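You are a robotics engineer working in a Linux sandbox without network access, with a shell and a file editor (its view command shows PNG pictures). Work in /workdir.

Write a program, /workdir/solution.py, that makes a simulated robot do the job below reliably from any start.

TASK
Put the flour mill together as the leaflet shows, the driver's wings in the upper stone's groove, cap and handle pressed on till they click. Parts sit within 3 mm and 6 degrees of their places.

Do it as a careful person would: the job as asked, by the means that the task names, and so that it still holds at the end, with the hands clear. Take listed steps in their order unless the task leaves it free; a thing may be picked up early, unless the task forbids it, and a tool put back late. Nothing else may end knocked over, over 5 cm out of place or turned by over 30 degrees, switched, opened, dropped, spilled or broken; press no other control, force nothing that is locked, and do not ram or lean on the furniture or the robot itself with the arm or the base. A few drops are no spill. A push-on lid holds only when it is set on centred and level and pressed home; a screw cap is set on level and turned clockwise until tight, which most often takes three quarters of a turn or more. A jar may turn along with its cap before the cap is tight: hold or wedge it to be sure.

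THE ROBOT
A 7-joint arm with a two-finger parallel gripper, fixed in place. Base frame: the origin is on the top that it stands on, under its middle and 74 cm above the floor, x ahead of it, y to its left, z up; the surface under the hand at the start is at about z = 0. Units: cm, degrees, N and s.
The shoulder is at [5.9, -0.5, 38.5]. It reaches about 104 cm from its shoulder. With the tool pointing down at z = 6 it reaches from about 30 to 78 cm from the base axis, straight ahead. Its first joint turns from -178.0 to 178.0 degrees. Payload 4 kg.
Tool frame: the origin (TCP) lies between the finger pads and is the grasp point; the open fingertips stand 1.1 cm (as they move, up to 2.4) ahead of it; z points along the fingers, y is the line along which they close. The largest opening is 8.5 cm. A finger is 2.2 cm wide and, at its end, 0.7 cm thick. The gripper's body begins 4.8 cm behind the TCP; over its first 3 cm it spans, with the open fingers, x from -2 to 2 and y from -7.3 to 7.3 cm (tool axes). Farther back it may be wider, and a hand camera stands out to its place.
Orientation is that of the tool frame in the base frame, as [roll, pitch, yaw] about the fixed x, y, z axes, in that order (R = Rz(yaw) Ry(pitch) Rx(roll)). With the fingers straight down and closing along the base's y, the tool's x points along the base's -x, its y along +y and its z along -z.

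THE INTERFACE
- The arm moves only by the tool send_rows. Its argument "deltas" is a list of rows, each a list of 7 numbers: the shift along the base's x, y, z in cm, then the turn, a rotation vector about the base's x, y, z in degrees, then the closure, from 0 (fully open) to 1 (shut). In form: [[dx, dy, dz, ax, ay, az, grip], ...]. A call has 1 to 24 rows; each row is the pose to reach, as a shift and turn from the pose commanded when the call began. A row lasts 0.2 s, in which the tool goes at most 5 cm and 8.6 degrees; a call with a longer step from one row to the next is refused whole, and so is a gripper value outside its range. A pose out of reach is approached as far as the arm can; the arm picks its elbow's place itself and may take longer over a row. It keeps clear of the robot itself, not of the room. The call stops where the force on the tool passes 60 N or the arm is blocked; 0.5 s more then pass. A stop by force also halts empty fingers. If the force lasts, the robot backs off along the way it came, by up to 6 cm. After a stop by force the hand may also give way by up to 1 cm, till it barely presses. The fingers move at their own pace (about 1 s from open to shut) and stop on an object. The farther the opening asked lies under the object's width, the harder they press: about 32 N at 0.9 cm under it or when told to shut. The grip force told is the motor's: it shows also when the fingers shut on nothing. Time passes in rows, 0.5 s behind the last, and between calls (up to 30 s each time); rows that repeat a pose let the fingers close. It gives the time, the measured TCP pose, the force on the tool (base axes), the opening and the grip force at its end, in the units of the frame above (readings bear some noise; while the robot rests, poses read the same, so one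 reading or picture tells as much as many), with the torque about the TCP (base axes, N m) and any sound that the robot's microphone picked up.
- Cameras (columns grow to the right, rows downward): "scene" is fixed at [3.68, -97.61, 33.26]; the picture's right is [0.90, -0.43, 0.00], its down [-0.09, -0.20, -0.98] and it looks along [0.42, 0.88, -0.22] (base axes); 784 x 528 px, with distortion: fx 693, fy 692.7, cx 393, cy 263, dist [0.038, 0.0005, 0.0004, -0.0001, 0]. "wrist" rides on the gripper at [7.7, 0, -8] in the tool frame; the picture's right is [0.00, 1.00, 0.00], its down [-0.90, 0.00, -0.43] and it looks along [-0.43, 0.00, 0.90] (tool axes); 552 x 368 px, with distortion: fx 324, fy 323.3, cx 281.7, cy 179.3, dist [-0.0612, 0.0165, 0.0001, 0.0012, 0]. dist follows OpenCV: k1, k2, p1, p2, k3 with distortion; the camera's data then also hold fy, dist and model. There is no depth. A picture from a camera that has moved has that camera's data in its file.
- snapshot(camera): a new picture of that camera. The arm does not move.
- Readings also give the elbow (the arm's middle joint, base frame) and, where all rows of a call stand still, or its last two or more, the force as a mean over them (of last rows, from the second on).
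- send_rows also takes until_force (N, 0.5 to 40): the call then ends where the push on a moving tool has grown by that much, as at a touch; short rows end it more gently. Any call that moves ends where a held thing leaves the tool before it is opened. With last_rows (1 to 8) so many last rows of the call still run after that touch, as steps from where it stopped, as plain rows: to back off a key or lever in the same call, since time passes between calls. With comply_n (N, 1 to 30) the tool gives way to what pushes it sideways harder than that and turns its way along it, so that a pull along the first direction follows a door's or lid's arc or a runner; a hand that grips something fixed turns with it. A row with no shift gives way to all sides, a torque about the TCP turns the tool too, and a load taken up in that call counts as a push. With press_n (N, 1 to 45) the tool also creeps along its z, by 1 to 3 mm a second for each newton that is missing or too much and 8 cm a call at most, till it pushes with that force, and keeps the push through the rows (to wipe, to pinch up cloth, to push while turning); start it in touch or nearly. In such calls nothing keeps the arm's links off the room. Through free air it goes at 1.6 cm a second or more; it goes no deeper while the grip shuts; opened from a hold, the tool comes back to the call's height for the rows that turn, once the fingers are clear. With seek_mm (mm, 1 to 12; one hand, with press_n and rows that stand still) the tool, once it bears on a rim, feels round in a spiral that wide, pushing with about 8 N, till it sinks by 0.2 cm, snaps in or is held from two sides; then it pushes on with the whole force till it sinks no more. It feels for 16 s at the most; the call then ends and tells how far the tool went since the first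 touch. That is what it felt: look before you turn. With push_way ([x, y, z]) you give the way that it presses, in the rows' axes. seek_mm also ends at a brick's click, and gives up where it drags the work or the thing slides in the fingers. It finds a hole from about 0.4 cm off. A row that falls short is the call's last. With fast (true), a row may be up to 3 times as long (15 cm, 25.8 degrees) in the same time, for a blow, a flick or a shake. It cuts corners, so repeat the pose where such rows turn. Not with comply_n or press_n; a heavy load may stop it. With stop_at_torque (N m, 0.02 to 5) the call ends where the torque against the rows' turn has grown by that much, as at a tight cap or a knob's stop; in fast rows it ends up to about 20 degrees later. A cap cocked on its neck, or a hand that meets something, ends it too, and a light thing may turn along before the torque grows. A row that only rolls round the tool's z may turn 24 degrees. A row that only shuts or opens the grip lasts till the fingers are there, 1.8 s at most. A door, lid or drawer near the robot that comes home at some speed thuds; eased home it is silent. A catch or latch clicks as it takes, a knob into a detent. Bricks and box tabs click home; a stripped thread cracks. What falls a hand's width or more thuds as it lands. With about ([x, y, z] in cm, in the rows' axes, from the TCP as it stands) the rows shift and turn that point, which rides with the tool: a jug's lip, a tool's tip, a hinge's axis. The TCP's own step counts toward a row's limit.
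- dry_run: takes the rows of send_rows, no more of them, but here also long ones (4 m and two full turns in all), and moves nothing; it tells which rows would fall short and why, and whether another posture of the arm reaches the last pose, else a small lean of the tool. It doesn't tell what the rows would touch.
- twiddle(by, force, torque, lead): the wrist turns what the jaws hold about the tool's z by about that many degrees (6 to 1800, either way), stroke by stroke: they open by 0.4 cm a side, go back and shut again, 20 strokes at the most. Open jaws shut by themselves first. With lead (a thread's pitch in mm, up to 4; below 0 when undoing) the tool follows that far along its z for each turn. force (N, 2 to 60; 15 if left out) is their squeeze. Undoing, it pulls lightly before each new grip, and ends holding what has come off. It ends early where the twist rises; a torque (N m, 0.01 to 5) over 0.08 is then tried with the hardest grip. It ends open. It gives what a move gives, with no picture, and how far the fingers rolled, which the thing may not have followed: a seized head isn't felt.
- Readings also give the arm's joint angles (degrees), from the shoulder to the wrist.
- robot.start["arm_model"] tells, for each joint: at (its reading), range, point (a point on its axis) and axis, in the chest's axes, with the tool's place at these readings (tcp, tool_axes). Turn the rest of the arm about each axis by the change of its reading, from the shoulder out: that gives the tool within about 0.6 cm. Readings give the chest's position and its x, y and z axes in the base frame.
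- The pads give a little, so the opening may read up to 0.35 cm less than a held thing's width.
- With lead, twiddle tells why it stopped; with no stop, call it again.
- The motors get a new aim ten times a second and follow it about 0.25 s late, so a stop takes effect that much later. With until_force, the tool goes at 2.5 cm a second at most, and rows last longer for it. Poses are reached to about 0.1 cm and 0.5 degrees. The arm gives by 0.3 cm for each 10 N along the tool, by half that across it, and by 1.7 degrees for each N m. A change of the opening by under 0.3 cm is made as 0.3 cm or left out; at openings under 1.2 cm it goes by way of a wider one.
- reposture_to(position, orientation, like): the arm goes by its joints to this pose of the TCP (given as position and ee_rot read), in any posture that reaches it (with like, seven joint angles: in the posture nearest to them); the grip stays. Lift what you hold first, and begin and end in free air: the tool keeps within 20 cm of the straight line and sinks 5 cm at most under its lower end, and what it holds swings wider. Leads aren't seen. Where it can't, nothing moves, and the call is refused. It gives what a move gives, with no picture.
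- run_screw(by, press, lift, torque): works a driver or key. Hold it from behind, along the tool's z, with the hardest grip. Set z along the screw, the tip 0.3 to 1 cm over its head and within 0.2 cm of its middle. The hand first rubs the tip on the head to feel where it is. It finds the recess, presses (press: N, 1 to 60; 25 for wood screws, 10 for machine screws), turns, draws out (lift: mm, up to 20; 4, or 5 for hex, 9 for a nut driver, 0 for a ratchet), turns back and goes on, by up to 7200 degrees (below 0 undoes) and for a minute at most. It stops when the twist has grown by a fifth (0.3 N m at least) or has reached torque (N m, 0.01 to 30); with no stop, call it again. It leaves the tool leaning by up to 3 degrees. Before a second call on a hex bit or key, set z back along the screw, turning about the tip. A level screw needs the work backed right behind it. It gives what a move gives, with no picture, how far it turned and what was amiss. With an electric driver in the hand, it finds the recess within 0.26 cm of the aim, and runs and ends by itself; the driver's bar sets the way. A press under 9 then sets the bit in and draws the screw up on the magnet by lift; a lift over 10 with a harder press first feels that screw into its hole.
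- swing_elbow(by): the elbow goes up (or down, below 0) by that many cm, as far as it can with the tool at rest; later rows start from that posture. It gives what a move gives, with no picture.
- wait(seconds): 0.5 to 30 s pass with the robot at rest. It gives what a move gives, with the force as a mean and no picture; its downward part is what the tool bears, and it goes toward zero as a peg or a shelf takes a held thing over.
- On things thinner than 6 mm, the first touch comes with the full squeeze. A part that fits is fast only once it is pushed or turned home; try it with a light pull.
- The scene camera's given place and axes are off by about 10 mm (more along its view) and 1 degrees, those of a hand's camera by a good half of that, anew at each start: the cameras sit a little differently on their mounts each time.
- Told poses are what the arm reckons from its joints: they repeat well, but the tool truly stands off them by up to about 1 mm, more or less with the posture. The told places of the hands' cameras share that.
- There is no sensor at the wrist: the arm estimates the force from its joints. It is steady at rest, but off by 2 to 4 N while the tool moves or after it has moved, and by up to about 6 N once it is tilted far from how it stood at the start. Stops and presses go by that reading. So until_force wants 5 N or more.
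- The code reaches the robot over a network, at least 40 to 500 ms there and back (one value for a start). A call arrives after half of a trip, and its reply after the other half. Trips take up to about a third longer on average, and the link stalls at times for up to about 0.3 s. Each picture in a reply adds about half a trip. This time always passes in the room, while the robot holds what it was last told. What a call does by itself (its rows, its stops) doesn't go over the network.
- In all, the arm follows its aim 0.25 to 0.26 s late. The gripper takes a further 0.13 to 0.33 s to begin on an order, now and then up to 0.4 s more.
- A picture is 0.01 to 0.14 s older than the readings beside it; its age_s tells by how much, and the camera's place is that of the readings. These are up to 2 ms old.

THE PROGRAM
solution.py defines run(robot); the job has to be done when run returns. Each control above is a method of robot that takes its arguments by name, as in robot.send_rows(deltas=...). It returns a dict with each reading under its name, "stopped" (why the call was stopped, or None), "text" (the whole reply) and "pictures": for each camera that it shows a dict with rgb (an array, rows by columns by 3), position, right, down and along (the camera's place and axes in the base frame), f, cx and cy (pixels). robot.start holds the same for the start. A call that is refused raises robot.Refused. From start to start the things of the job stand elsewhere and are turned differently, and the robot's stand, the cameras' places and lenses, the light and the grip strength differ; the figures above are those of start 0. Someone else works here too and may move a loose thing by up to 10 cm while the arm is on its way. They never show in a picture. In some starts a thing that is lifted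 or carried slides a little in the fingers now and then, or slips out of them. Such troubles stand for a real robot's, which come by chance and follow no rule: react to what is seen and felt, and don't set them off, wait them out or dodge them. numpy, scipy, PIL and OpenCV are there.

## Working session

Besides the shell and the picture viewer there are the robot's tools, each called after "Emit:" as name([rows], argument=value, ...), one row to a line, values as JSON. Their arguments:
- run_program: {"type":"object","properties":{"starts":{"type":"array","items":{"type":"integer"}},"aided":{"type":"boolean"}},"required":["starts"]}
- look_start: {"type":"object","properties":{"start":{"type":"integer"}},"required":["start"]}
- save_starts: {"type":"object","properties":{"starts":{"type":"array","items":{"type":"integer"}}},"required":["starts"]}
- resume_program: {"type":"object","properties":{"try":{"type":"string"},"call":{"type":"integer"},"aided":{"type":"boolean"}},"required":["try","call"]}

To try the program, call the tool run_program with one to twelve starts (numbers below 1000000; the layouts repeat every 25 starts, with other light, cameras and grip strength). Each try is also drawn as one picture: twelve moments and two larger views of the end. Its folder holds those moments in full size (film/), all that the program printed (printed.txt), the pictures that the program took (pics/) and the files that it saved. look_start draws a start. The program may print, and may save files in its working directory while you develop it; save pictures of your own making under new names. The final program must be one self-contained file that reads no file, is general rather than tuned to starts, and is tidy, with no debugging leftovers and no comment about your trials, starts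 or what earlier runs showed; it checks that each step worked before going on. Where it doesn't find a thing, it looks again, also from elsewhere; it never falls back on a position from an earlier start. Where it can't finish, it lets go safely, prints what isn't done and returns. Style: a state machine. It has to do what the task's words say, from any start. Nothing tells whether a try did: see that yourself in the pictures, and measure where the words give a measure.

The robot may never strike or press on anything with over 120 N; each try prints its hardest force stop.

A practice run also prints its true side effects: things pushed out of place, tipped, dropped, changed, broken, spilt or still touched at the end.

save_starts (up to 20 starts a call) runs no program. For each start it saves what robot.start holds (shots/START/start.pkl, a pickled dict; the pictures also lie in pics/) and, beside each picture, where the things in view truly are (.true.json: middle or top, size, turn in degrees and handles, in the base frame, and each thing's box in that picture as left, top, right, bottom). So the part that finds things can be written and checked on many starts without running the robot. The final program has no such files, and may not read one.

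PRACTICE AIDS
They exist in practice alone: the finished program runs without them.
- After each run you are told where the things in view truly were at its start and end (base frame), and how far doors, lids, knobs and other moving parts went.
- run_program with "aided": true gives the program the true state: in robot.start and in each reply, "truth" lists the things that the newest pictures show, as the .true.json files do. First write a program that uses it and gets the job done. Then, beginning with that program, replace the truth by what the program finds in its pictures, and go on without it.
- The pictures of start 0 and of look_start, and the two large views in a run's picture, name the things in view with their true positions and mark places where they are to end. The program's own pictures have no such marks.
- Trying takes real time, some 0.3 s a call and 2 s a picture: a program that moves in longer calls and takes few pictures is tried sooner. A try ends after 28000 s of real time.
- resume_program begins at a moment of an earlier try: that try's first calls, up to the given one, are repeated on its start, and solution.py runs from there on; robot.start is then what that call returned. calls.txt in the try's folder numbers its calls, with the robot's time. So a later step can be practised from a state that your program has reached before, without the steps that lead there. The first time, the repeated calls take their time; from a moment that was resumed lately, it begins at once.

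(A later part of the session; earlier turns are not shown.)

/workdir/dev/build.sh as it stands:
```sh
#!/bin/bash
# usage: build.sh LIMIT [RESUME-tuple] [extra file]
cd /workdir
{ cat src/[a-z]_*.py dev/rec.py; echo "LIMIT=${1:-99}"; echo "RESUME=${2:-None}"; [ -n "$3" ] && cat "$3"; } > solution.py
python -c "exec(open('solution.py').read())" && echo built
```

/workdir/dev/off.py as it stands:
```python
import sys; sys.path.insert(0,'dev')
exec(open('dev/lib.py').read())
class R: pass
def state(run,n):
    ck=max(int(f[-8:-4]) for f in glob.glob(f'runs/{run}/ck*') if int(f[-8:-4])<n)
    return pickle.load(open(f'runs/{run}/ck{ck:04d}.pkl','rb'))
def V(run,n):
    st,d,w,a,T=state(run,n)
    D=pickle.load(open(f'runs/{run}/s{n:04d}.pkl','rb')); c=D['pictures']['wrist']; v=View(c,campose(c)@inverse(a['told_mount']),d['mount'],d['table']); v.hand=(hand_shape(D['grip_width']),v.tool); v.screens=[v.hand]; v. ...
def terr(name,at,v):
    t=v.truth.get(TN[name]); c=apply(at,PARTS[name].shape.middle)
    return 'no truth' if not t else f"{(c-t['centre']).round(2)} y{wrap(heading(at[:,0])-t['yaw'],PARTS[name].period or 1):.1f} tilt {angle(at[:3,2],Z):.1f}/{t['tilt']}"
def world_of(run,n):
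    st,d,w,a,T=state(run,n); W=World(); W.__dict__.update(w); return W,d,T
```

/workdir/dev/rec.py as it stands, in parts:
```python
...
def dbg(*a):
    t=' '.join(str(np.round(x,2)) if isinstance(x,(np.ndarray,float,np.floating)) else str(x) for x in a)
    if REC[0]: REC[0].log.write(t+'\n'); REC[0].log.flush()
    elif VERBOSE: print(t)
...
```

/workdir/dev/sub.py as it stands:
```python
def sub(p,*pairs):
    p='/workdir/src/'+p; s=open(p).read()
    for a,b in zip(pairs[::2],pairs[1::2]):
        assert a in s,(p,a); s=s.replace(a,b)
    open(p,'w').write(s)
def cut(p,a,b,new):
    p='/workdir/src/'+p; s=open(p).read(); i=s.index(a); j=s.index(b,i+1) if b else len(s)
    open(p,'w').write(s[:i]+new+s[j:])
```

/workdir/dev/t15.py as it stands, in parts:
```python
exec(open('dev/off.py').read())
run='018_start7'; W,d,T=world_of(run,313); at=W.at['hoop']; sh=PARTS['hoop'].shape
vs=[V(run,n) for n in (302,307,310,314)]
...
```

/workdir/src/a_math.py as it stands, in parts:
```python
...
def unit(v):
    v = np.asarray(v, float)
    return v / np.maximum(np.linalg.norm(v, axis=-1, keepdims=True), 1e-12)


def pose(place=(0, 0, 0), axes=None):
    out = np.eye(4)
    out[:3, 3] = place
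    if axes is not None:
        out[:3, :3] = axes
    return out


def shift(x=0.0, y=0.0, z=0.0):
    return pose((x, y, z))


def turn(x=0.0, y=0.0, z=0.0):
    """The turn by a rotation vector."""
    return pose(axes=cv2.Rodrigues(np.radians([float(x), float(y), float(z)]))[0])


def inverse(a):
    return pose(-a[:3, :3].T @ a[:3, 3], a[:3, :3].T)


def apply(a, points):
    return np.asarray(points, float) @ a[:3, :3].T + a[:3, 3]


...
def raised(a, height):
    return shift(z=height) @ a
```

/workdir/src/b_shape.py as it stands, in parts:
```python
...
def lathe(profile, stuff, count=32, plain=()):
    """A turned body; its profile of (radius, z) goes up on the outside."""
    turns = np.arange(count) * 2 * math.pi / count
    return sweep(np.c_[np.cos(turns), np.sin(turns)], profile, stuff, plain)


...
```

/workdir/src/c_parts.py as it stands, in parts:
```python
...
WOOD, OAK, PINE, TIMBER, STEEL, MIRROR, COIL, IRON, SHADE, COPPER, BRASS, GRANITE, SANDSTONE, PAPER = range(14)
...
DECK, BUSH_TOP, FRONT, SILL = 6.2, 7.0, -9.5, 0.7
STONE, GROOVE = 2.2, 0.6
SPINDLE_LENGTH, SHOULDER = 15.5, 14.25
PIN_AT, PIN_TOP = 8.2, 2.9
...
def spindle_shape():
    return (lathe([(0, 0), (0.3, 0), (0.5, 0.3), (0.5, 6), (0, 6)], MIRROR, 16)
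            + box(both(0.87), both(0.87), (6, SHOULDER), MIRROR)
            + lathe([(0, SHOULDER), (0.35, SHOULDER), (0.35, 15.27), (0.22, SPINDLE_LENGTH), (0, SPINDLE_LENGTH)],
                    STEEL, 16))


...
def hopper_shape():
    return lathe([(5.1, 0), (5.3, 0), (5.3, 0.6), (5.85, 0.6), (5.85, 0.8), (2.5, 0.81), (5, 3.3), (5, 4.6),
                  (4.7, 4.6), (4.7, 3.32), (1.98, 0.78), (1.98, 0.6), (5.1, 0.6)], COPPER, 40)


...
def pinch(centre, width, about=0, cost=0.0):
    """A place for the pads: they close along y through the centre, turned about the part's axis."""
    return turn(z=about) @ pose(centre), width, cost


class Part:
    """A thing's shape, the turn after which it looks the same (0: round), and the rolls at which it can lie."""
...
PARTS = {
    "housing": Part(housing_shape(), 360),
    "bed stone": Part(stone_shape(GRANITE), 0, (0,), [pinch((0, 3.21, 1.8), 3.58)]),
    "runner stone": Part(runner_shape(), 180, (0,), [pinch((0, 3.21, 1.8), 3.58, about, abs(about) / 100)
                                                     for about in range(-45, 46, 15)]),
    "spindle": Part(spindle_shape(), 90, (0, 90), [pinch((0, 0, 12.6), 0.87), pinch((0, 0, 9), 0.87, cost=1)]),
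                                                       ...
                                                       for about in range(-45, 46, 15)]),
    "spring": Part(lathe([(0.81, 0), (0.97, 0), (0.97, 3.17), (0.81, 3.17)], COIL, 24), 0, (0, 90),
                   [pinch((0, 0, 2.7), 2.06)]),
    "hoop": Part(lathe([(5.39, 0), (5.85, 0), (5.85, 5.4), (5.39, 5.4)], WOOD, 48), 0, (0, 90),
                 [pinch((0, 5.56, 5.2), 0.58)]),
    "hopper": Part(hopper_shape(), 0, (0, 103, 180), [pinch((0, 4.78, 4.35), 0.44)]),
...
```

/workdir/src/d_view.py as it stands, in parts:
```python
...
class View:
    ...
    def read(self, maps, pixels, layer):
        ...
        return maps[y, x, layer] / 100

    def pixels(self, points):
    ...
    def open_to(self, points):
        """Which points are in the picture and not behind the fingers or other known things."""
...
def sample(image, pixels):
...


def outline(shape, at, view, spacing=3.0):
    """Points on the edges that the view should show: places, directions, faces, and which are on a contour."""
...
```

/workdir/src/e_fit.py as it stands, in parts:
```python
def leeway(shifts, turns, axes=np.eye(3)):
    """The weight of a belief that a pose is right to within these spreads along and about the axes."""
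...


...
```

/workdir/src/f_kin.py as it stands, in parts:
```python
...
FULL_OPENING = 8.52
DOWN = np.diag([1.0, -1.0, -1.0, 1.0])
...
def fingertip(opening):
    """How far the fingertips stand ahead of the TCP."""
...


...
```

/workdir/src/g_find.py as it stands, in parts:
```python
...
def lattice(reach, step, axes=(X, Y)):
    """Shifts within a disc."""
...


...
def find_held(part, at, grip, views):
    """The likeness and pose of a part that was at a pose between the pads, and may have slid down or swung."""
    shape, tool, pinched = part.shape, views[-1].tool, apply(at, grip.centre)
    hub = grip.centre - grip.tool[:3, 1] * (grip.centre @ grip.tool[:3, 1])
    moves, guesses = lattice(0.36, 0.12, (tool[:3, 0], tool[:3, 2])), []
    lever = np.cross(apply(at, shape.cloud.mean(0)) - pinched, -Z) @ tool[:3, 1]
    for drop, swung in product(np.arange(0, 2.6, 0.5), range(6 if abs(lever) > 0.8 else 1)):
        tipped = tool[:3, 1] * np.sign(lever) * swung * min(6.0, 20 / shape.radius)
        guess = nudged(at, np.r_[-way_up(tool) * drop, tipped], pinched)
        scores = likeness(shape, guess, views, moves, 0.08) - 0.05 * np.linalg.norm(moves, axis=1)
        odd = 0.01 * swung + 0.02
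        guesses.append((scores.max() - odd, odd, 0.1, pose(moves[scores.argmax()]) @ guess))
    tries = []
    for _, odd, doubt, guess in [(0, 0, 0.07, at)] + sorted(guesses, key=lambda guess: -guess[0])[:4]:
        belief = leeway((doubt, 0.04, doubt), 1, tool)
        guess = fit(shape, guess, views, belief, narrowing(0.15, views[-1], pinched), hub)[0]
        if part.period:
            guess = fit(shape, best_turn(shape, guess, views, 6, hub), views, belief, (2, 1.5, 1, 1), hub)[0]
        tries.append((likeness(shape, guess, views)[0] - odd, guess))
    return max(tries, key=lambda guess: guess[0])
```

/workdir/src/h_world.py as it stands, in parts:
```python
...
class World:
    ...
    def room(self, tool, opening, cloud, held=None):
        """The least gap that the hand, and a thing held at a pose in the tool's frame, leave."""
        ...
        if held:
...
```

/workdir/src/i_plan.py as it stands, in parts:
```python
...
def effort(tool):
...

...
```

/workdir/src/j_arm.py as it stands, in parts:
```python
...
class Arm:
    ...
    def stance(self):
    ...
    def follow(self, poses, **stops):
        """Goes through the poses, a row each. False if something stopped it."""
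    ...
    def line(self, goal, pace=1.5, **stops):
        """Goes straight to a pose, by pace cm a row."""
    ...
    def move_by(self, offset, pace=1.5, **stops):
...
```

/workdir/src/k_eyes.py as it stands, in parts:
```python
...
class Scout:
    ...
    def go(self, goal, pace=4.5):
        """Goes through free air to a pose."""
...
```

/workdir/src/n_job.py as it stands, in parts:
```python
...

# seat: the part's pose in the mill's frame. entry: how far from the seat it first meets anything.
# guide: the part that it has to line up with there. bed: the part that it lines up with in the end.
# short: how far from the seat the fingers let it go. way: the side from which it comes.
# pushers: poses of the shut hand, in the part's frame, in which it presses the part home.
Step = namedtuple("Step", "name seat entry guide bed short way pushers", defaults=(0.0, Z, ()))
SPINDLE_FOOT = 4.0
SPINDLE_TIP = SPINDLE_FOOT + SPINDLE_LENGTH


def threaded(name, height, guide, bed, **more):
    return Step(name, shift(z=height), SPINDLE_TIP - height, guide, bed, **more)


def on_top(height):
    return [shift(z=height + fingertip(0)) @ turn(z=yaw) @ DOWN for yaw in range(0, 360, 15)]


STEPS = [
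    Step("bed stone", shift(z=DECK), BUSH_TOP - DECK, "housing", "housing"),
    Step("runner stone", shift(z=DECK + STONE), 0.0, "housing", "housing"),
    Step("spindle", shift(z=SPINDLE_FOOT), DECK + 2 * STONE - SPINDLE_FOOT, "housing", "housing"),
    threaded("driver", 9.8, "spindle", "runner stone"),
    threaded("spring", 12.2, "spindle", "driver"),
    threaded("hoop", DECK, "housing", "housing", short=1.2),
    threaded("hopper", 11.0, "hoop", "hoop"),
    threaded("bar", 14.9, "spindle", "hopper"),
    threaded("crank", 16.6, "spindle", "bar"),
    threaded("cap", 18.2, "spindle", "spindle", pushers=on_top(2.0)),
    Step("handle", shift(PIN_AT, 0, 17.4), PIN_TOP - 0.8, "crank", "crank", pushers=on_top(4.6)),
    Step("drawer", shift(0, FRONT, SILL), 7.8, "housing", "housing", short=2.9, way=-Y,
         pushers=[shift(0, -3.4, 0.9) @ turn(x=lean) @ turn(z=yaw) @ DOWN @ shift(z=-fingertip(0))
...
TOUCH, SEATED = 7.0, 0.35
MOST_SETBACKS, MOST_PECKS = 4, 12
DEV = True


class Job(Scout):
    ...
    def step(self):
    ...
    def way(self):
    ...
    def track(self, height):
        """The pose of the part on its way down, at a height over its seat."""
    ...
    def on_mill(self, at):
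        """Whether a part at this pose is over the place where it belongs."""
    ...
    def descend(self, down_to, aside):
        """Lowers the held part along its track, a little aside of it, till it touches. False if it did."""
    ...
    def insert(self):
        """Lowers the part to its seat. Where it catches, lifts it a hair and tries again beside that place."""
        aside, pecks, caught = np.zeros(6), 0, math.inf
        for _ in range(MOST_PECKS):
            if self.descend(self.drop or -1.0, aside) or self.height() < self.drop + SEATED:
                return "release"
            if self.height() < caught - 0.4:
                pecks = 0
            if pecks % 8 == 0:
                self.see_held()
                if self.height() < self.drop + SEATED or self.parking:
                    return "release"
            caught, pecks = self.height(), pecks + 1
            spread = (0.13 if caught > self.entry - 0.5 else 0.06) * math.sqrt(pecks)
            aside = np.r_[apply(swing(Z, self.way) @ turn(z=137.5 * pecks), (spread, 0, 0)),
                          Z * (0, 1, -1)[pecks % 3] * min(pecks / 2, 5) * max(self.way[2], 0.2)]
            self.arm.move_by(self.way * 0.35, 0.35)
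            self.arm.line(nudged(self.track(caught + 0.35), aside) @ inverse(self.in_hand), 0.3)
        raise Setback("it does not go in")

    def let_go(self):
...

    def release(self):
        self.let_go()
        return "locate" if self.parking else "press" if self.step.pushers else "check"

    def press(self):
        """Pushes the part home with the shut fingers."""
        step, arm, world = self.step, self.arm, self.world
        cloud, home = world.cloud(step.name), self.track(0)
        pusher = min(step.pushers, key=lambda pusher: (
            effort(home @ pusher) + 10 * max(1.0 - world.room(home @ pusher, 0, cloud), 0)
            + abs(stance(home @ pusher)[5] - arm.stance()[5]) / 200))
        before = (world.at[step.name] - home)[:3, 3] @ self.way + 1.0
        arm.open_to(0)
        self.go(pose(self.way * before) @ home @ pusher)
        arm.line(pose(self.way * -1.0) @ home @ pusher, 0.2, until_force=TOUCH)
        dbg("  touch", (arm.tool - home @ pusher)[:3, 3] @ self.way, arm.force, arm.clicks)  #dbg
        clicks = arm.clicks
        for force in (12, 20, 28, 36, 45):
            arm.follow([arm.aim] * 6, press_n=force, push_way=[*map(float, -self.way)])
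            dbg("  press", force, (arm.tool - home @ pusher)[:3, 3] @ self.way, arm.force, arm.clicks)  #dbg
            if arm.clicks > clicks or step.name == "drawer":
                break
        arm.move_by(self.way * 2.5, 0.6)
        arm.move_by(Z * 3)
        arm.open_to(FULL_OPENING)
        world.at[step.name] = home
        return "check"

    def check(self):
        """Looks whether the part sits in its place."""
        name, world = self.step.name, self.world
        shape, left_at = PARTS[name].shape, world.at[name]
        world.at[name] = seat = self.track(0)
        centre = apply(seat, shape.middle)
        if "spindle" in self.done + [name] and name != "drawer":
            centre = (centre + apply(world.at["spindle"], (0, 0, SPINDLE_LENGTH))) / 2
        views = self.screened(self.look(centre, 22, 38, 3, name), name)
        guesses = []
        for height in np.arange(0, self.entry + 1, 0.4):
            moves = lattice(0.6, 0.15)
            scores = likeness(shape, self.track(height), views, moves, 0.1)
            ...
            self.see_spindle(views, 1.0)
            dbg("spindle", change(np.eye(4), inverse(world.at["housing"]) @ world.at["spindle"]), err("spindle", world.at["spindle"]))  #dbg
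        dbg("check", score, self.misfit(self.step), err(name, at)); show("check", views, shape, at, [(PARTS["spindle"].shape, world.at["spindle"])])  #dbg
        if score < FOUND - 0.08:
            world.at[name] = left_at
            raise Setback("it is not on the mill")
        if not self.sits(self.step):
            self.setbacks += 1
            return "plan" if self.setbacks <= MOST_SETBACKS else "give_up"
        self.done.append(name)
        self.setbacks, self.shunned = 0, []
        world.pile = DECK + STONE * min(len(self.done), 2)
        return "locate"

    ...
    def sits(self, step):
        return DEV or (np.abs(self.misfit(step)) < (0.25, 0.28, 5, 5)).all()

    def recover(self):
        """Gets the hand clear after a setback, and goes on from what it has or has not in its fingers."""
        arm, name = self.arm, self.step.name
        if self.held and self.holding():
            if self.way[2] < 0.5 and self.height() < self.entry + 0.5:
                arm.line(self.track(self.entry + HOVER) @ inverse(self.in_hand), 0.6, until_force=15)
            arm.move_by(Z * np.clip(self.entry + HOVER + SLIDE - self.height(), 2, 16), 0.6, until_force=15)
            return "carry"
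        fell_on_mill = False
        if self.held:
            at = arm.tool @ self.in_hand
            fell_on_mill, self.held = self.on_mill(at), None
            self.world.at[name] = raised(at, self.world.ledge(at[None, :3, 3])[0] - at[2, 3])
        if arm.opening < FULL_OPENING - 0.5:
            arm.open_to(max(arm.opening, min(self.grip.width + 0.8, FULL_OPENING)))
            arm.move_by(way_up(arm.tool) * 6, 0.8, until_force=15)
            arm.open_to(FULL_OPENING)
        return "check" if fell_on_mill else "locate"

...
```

View /workdir/tmp/m.png

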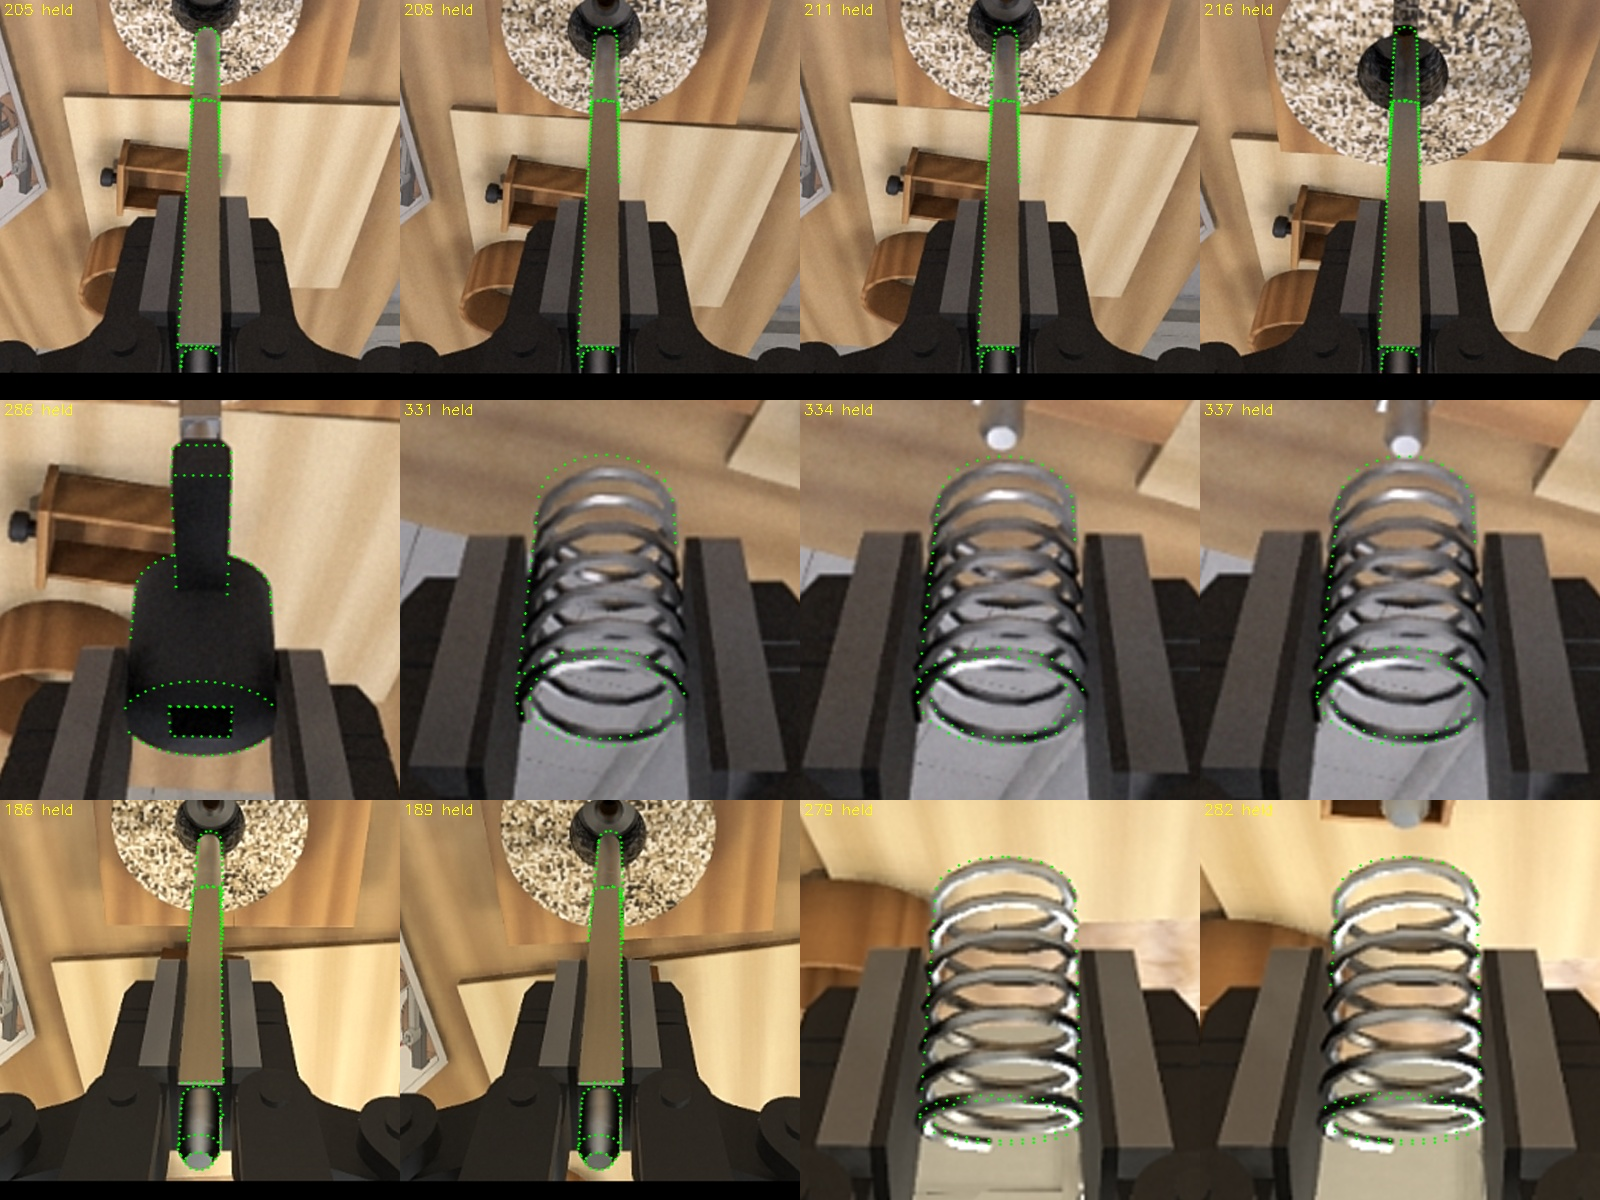

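```bash
cd /workdir && grep -n "snap\|measure spindle" runs/018_start5/log.txt | grep -B3 "measure spindle" | cut -c1-50; grep -n "snap\|measure spindle" runs/018_start7/log.txt | grep -B3 "measure spindle" | cut -c1-50; cat > dev/t16.py <<'EOF'
exec(open('dev/off.py').read())
import re
ims=[]
for run in ('018_start5','018_start7'):
    L=open(f'runs/{run}/log.txt').read(); i=L.index('measure spindle'); ns=[int(x) for x in re.findall(r'\[(\d+)\] snap',L[:i])][-3:]
    W,d,T=world_of(run,ns[-1]+1); at=W.at['spindle']
    for n in ns:
        v=V(run,n); e=unit(np.cross(Z,v.eye-at[:3,3])); zs=np.arange(16,1.5,-1/60); ss=np.arange(-1.5,1.5,1/60)
        P=at[:3,3]+zs[:,None,None]*at[:3,2]+ss[None,:,None]*e
        im=np.clip(sample(v.rgb,v.pixels(P))[...,::-1],0,255).astype(np.uint8).copy()
        o=apply(inverse(at),outline(PARTS['spindle'].shape,at,v,3)[0]); eye=apply(inverse(at),v.eye); el=at[:3,:3].T@e; nrm=np.cross(el,Z)
        q=eye+(o-eye)*((-eye@nrm)/((o-eye)@nrm))[:,None]
        for p in q: cv2.circle(im,(int((p@el+1.5)*60),int((16-p[2])*60)),1,(0,255,0),-1)
        for z in range(2,16): cv2.putText(im,str(z),(0,(16-z)*60+4),0,0.4,(0,255,255))
        ims.append(im)
cv2.imwrite('tmp/m.png',np.hstack(ims))
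EOF
python dev/t16.py
```

```text
293:  [187] snap
297:  [190] snap
301:  [193] snap
302:measure spindle 0.46 at [22.86 25.19  8.81] ya
260:  [167] snap
264:  [170] snap
268:  [173] snap
269:measure spindle 0.47 at [22.97 25.07  8.85] ya
```

View /workdir/tmp/m.png

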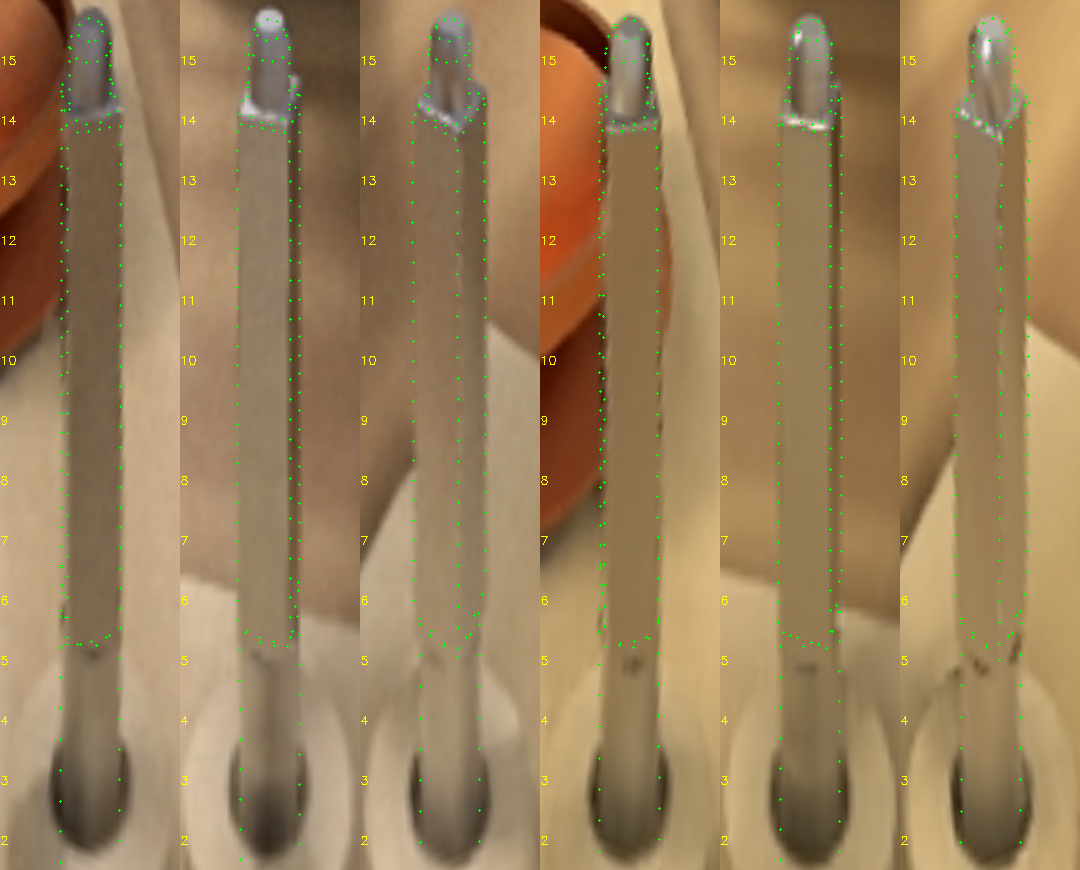

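```bash
cd /workdir && cat > tmp/e.py <<'EOF'
import sys; sys.path.insert(0,'dev')
from sub import *
sub('c_parts.py',"SPINDLE_LENGTH, SHOULDER = 15.5, 14.25","SPINDLE_LENGTH, SHOULDER = 15.6, 14.35",
"lathe([(0, 0), (0.3, 0), (0.5, 0.3), (0.5, 6), (0, 6)], MIRROR, 16)","lathe([(0, 0), (0.3, 0), (0.47, 0.3), (0.47, 5.6), (0, 5.6)], MIRROR, 16)",
"(6, SHOULDER), MIRROR)","(5.6, SHOULDER), MIRROR)","(0.35, 15.27)","(0.35, 15.37)",
"lathe([(0.81, 0), (0.97, 0), (0.97, 3.17), (0.81, 3.17)], COIL, 24)","lathe([(0.82, 0), (1, 0), (1, 3.17), (0.82, 3.17)], COIL, 24)",
"""    "hoop": Part(lathe([(5.39, 0), (5.85, 0), (5.85, 5.4), (5.39, 5.4)], WOOD, 48), 0, (0, 90),
                 [pinch((0, 5.56, 5.2), 0.58)]),""",
"""    "hoop": Part(lathe([(5.2, 0.2), (5.4, 0), (5.85, 0), (5.85, 5.4), (5.4, 5.4), (5.2, 5.2)], WOOD, 48), 0, (0, 90),
                 [pinch((0, 5.47, 5.2), 0.74)]),""",
"(5.1, 0), (5.3, 0), (5.3, 0.6)","(4.9, 0), (5.1, 0), (5.1, 0.6)","(1.98, 0.6), (5.1, 0.6)]","(1.98, 0.6), (4.9, 0.6)]")
sub('g_find.py',"- 0.05 * np.linalg.norm(moves, axis=1)","- 0.2 * np.linalg.norm(moves, axis=1)",
"    moves, guesses = lattice(0.36, 0.12, (tool[:3, 0], tool[:3, 2])), []\n",
"    moves, guesses = lattice(0.36, 0.12, (tool[:3, 0], tool[:3, 2])), []\n    slender = 0.25 if shape.stuff[0] == MIRROR else 1.0\n",
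"np.arange(0, 2.6, 0.5), range(6","np.arange(0, 2.6, 0.3), range(6",
"odd = 0.01 * swung + 0.02","odd = 0.01 * swung + 0.04",
"leeway((doubt, 0.04, doubt), 1, tool)","leeway((doubt, 0.04, doubt), slender, tool)",
"[(0, 0, 0.07, at)]","[(0, 0, 0.05, at)]")
cut('n_job.py',"# seat: the part's pose","DEV = True",'''# seat: the part's pose in the mill's frame. entry: how far from the seat it first meets anything.
# guide: the part that it has to line up with there. bed: the part that it lines up with in the end.
# short: how far from the seat the fingers take it. snug: within that of the seat, a touch means that it is on.
# finish: the state that brings it home once it is let go. way: the side from which it comes.
Step = namedtuple("Step", "name seat entry guide bed short snug finish way", defaults=(0.0, 0.35, "check", Z))
SPINDLE_FOOT = 4.0
SPINDLE_TIP = SPINDLE_FOOT + SPINDLE_LENGTH


def threaded(name, height, guide, bed, **more):
    return Step(name, shift(z=height), SPINDLE_TIP - height, guide, bed, **more)


STEPS = [
    Step("bed stone", shift(z=DECK), BUSH_TOP - DECK, "housing", "housing"),
    Step("runner stone", shift(z=DECK + STONE), 0.0, "housing", "housing"),
    Step("spindle", shift(z=SPINDLE_FOOT), DECK + 2 * STONE - SPINDLE_FOOT, "housing", "housing"),
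    threaded("driver", 9.8, "spindle", "runner stone"),
    threaded("spring", 12.2, "spindle", "driver"),
    threaded("hoop", DECK, "housing", "runner stone", short=2.2, snug=4.7, finish="rock"),
    threaded("hopper", 11.0, "hoop", "hoop"),
    threaded("bar", 14.9, "spindle", "hopper"),
    threaded("crank", 16.6, "spindle", "bar"),
    threaded("cap", 18.2, "spindle", "spindle", snug=0.8, finish="click"),
    Step("handle", shift(PIN_AT, 0, 17.4), PIN_TOP - 0.8, "crank", "crank", snug=0.8, finish="click"),
    Step("drawer", shift(0, FRONT, SILL), 7.8, "housing", "housing", short=2.9, snug=3.5, finish="shut", way=-Y),
]
HOVER, SLIDE, TOUCH = 1.3, 2.0, 7.0
MOST_SETBACKS, MOST_PECKS, MOST_PUSHES = 4, 14, 24
''')
cut('n_job.py',"    def release(self):","    def check(self):",'''    def release(self):
        self.let_go()
        return "locate" if self.parking else self.step.finish

    def proud(self):
        """How far from its seat the part is thought to be."""
        return (self.world.at[self.step.name] - self.track(0))[:3, 3] @ self.way

    def best_pushers(self, choices, opening):
        """Of several sets of tool poses, given in the frame of the seated part, the set that suits the arm best."""
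        home, cloud, spin = self.track(0), self.world.cloud(self.step.name), self.arm.stance()[5]

        def cost(tool):
            return effort(tool) + 10 * max(1.0 - self.world.room(tool, opening, cloud), 0) + abs(stance(tool)[5] - spin) / 200

        return min(([home @ each for each in choice] for choice in choices), key=lambda tools: sum(map(cost, tools)))

    def rock(self):
        """Works the snug hoop down over the stones, with the open fingertips on one side and the other in turn."""
        arm, edge = self.arm, shift(-1.1, 0, fingertip(FULL_OPENING))
        tools = self.best_pushers([[turn(z=yaw + side) @ shift(3.5, 0, 5.4) @ turn(y=25) @ edge @ turn(z=side + spin) @ DOWN
                                    for side in (0, 180)] for yaw in range(0, 180, 15) for spin in (0, 180)], FULL_OPENING)
        sides, gains, lead = [self.proud()] * 2, [1.0, 1.0], 1.0
        for k in range(MOST_PUSHES):
            side = k % 2
            self.go(raised(tools[side], max(sides) + 1.4))
            arm.line(raised(tools[side], max(min(sides) - lead, -1.1)), 0.3, until_force=36)
            height = (arm.tool - tools[side])[2, 3]
            dbg("  rock", height, arm.force)  #dbg
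            gains[side], sides[side] = sides[side] - height, height
            lead += 0.2 * (gains[side] < 0.4)
            arm.move_by(Z * 2.5, 0.8)
            self.world.at["hoop"] = self.track(max(*sides, 0))
            if max(gains) < 0.15 and (max(sides) < 0.2 or lead > 2.2):
                break
        return "check"

    def click(self):
        """Presses the part home with the shut fingertips, harder each time, till it clicks."""
        arm, top = self.arm, PARTS[self.step.name].shape.corners[:, 2].max()
        tool, = self.best_pushers([[shift(z=top + fingertip(0)) @ turn(z=yaw) @ DOWN] for yaw in range(0, 360, 15)], 0)
        arm.open_to(0)
        self.go(raised(tool, self.proud() + 1.4))
        clicks = arm.clicks
        arm.line(raised(tool, -1.0), 0.2, until_force=TOUCH)
        dbg("  touch", (arm.tool - tool)[2, 3], arm.force, arm.clicks)  #dbg
        for force in (12, 20, 28, 36, 45):
            if arm.clicks == clicks:
                arm.follow([arm.aim] * 6, press_n=force)
                dbg("  press", force, (arm.tool - tool)[2, 3], arm.force, arm.clicks)  #dbg
        self.world.at[self.step.name] = self.track(max((arm.tool - tool)[2, 3], 0))
        arm.move_by(Z * 5, 0.8)
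        arm.open_to(FULL_OPENING)
        return "check"

    def shut(self):
        """Pushes the drawer in by its knob, with the side of the shut fingers."""
        arm = self.arm
        tool, = self.best_pushers([[shift(0, -3.4, 0.7) @ turn(x=lean) @ turn(z=yaw) @ DOWN @ shift(z=-fingertip(0))]
                                   for lean in (0, 10, 20) for yaw in (-90, 90)], 0)
        arm.open_to(0)
        self.go(pose(self.way * (self.proud() + 1.6)) @ tool)
        arm.line(pose(self.way * -0.8) @ tool, 0.2, until_force=TOUCH)
        dbg("  touch", (arm.tool - tool)[:3, 3] @ self.way, arm.force, arm.clicks)  #dbg
        self.world.at["drawer"] = self.track(max((arm.tool - tool)[:3, 3] @ self.way, 0))
        arm.move_by(self.way * 2, 0.8)
        arm.move_by(Z * 6)
        arm.open_to(FULL_OPENING)
        return "check"

''')
sub('n_job.py',
"if self.descend(self.drop or -1.0, aside) or self.height() < self.drop + SEATED:","if self.descend(self.drop or -1.0, aside) or self.height() < snug:",
"if self.height() < self.drop + SEATED or self.parking:","if self.height() < snug or self.parking:",
"        aside, pecks, caught = np.zeros(6), 0, math.inf\n","        aside, pecks, caught, snug = np.zeros(6), 0, math.inf, 0.35 if self.parking else self.step.snug\n",
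"(0.13 if caught > self.entry - 0.5 else 0.06)","(0.12 if caught > self.entry - 0.5 or self.held == \"spindle\" else 0.06)",
"""            return "plan" if self.setbacks <= MOST_SETBACKS else "give_up"
""","""            if self.setbacks > MOST_SETBACKS:
                return "give_up"
            started = np.linalg.norm(self.track(self.proud())[:3, 3] - at[:3, 3]) < 1.2 and self.proud() < self.step.snug
            return self.step.finish if started and self.step.finish != "check" else "plan"
""",
"return DEV or (np.abs","return (np.abs","DEV = True\n","",
"""            if self.way[2] < 0.5 and""","""            if not self.parking and self.on_mill(arm.tool @ self.in_hand) and self.height() < self.step.snug:
                return "release"
            if self.way[2] < 0.5 and""")
EOF
python tmp/e.py && dev/build.sh 99 "('018_start7',328)"
```

```text
built
```

Emit:
resume_program(try="018_start7", call=328, aided=true)

```text
start 7: the program ran to its end; ended at 1667 s after 398 calls; force stops 0; side effects: none; picture: runs/024_start7/film.png
truly, at the start (base frame, cm): flour mill housing middle [53.3, 11.3, 3.5], turned 131.0 degrees; bed stone middle [76.9, 6.6, 2.1], turned 106.0 degrees; runner stone middle [88.1, -2.1, 2.0], turned 138.0 degrees; wooden hoop middle [71.5, -28.5, 3.3], turned 108.0 degrees; flour drawer middle [62.6, -3.1, 2.9], turned -146.0 degrees; spindle middle [23.0, 25.1, 8.8], turned 135.0 degrees; winged driver middle [42.8, 25.1, 2.2], turned 135.0 degrees; short spring middle [28.3, 34.5, 2.6], turned -44.0 degrees; hopper middle [32.4, 20.2, 3.3], turned -56.0 degrees; bearing bar middle [49.4, 32.7, 1.9], turned 138.0 degrees; mill crank middle [37.3, 34.4, 2.5], turned 48.0 degrees; crank handle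 middle [44.7, 46.0, 1.2], turned -12.0 degrees; spindle cap middle [39.0, 30.1, 2.0], turned 132.0 degrees; flour mill leaflet middle [34.0, -9.1, 13.3], turned 134.0 degrees; millstone board middle [72.5, -8.8, 0.5], turned 135.0 degrees
truly, at the end (base frame, cm): flour mill housing middle [53.3, 11.2, 3.5], turned 131.0 degrees; bed stone middle [52.4, 10.4, 7.3], turned 53.0 degrees; runner stone middle [52.5, 10.3, 9.5], turned -54.0 degrees; wooden hoop middle [52.5, 10.3, 8.9], turned -20.0 degrees; flour drawer middle [62.6, -3.1, 2.9], turned -146.0 degrees; spindle middle [52.5, 10.3, 11.8], turned -55.0 degrees; winged driver middle [52.5, 10.3, 11.0], turned 125.0 degrees; short spring middle [52.6, 10.2, 13.8], turned -57.0 degrees; hopper middle [52.6, 10.3, 13.3], turned -75.0 degrees; bearing bar middle [52.4, 10.1, 15.8], turned 121.0 degrees; mill crank middle [50.3, 13.4, 18.1], turned 125.0 degrees; crank handle middle [47.9, 16.9, 19.8], turned -179.0 degrees; spindle cap middle [52.6, 10.1, 19.3], turned 16.0 degrees; hopper board middle [35.0, 28.6, 1.9], turned 135.0 degrees; flour mill leaflet middle [34.0, -9.1, 13.3], turned 134.0 degrees
Not done: handle, drawer
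```

```bash
cd /workdir && ls src dev runs && wc -l src/*.py && cat dev/lg.sh dev/build.sh
```

```text
dev:
base0.py
build.sh
ex1.py
ex2.py
ex3.py
ex4.py
ex5.py
ex6.py
ex7.py
ex8.py
ex9.py
lg.sh
lib.py
m1.py
measure.py
measure2.py
models0.py
mont.py
off.py
ov.py
pics.py
rec.py
sub.py
t1.py
t10.py
t11.py
t12.py
t13.py
t14.py
t15.py
t16.py
t2.py
t3.py
t4.py
t5.py
t6.py
t7.py
t8.py
t9.py
tr.py

runs:
002_start1
003_start3
004_start3
005_start2
005_start5
006_start2
006_start5
007_start2
007_start5
008_start2
008_start5
009_start0
009_start1
009_start11
009_start2
009_start3
009_start4
009_start6
009_start7
009_start8
009_start9
010_start0
010_start3
011_start0
012_start2
013_start2
014_start2
015_start2
016_start2
017_start2
018_start5
018_start7
019_start7
020_start7
021_start7
022_start7
023_start7
024_start7

src:
a_math.py
b_shape.py
c_parts.py
d_view.py
e_fit.py
f_kin.py
g_find.py
h_world.py
i_plan.py
j_arm.py
k_eyes.py
n_job.py
   91 src/a_math.py
   89 src/b_shape.py
  140 src/c_parts.py
  217 src/d_view.py
   60 src/e_fit.py
  121 src/f_kin.py
  189 src/g_find.py
   63 src/h_world.py
  176 src/i_plan.py
   79 src/j_arm.py
  208 src/k_eyes.py
  393 src/n_job.py
 1826 total
#!/bin/bash
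# usage: lg.sh RUN [pattern-from] : short log
f=$(ls -d /workdir/runs/$1*|head -1)/log.txt
sed -n "/${2:-.}/,\$p" $f | grep -v '^  \[' | grep -v '^go' | grep -v '^== \(carry\|align\|release\|check\|pick\|plan\)' | sed 's/  */ /g; s/\[ /[/g; s/ \]/]/g' | cut -c1-170
#!/bin/bash
# usage: build.sh LIMIT [RESUME-tuple] [extra file]
cd /workdir
{ cat src/[a-z]_*.py dev/rec.py; echo "LIMIT=${1:-99}"; echo "RESUME=${2:-None}"; [ -n "$3" ] && cat "$3"; } > solution.py
python -c "exec(open('solution.py').read())" && echo built
```

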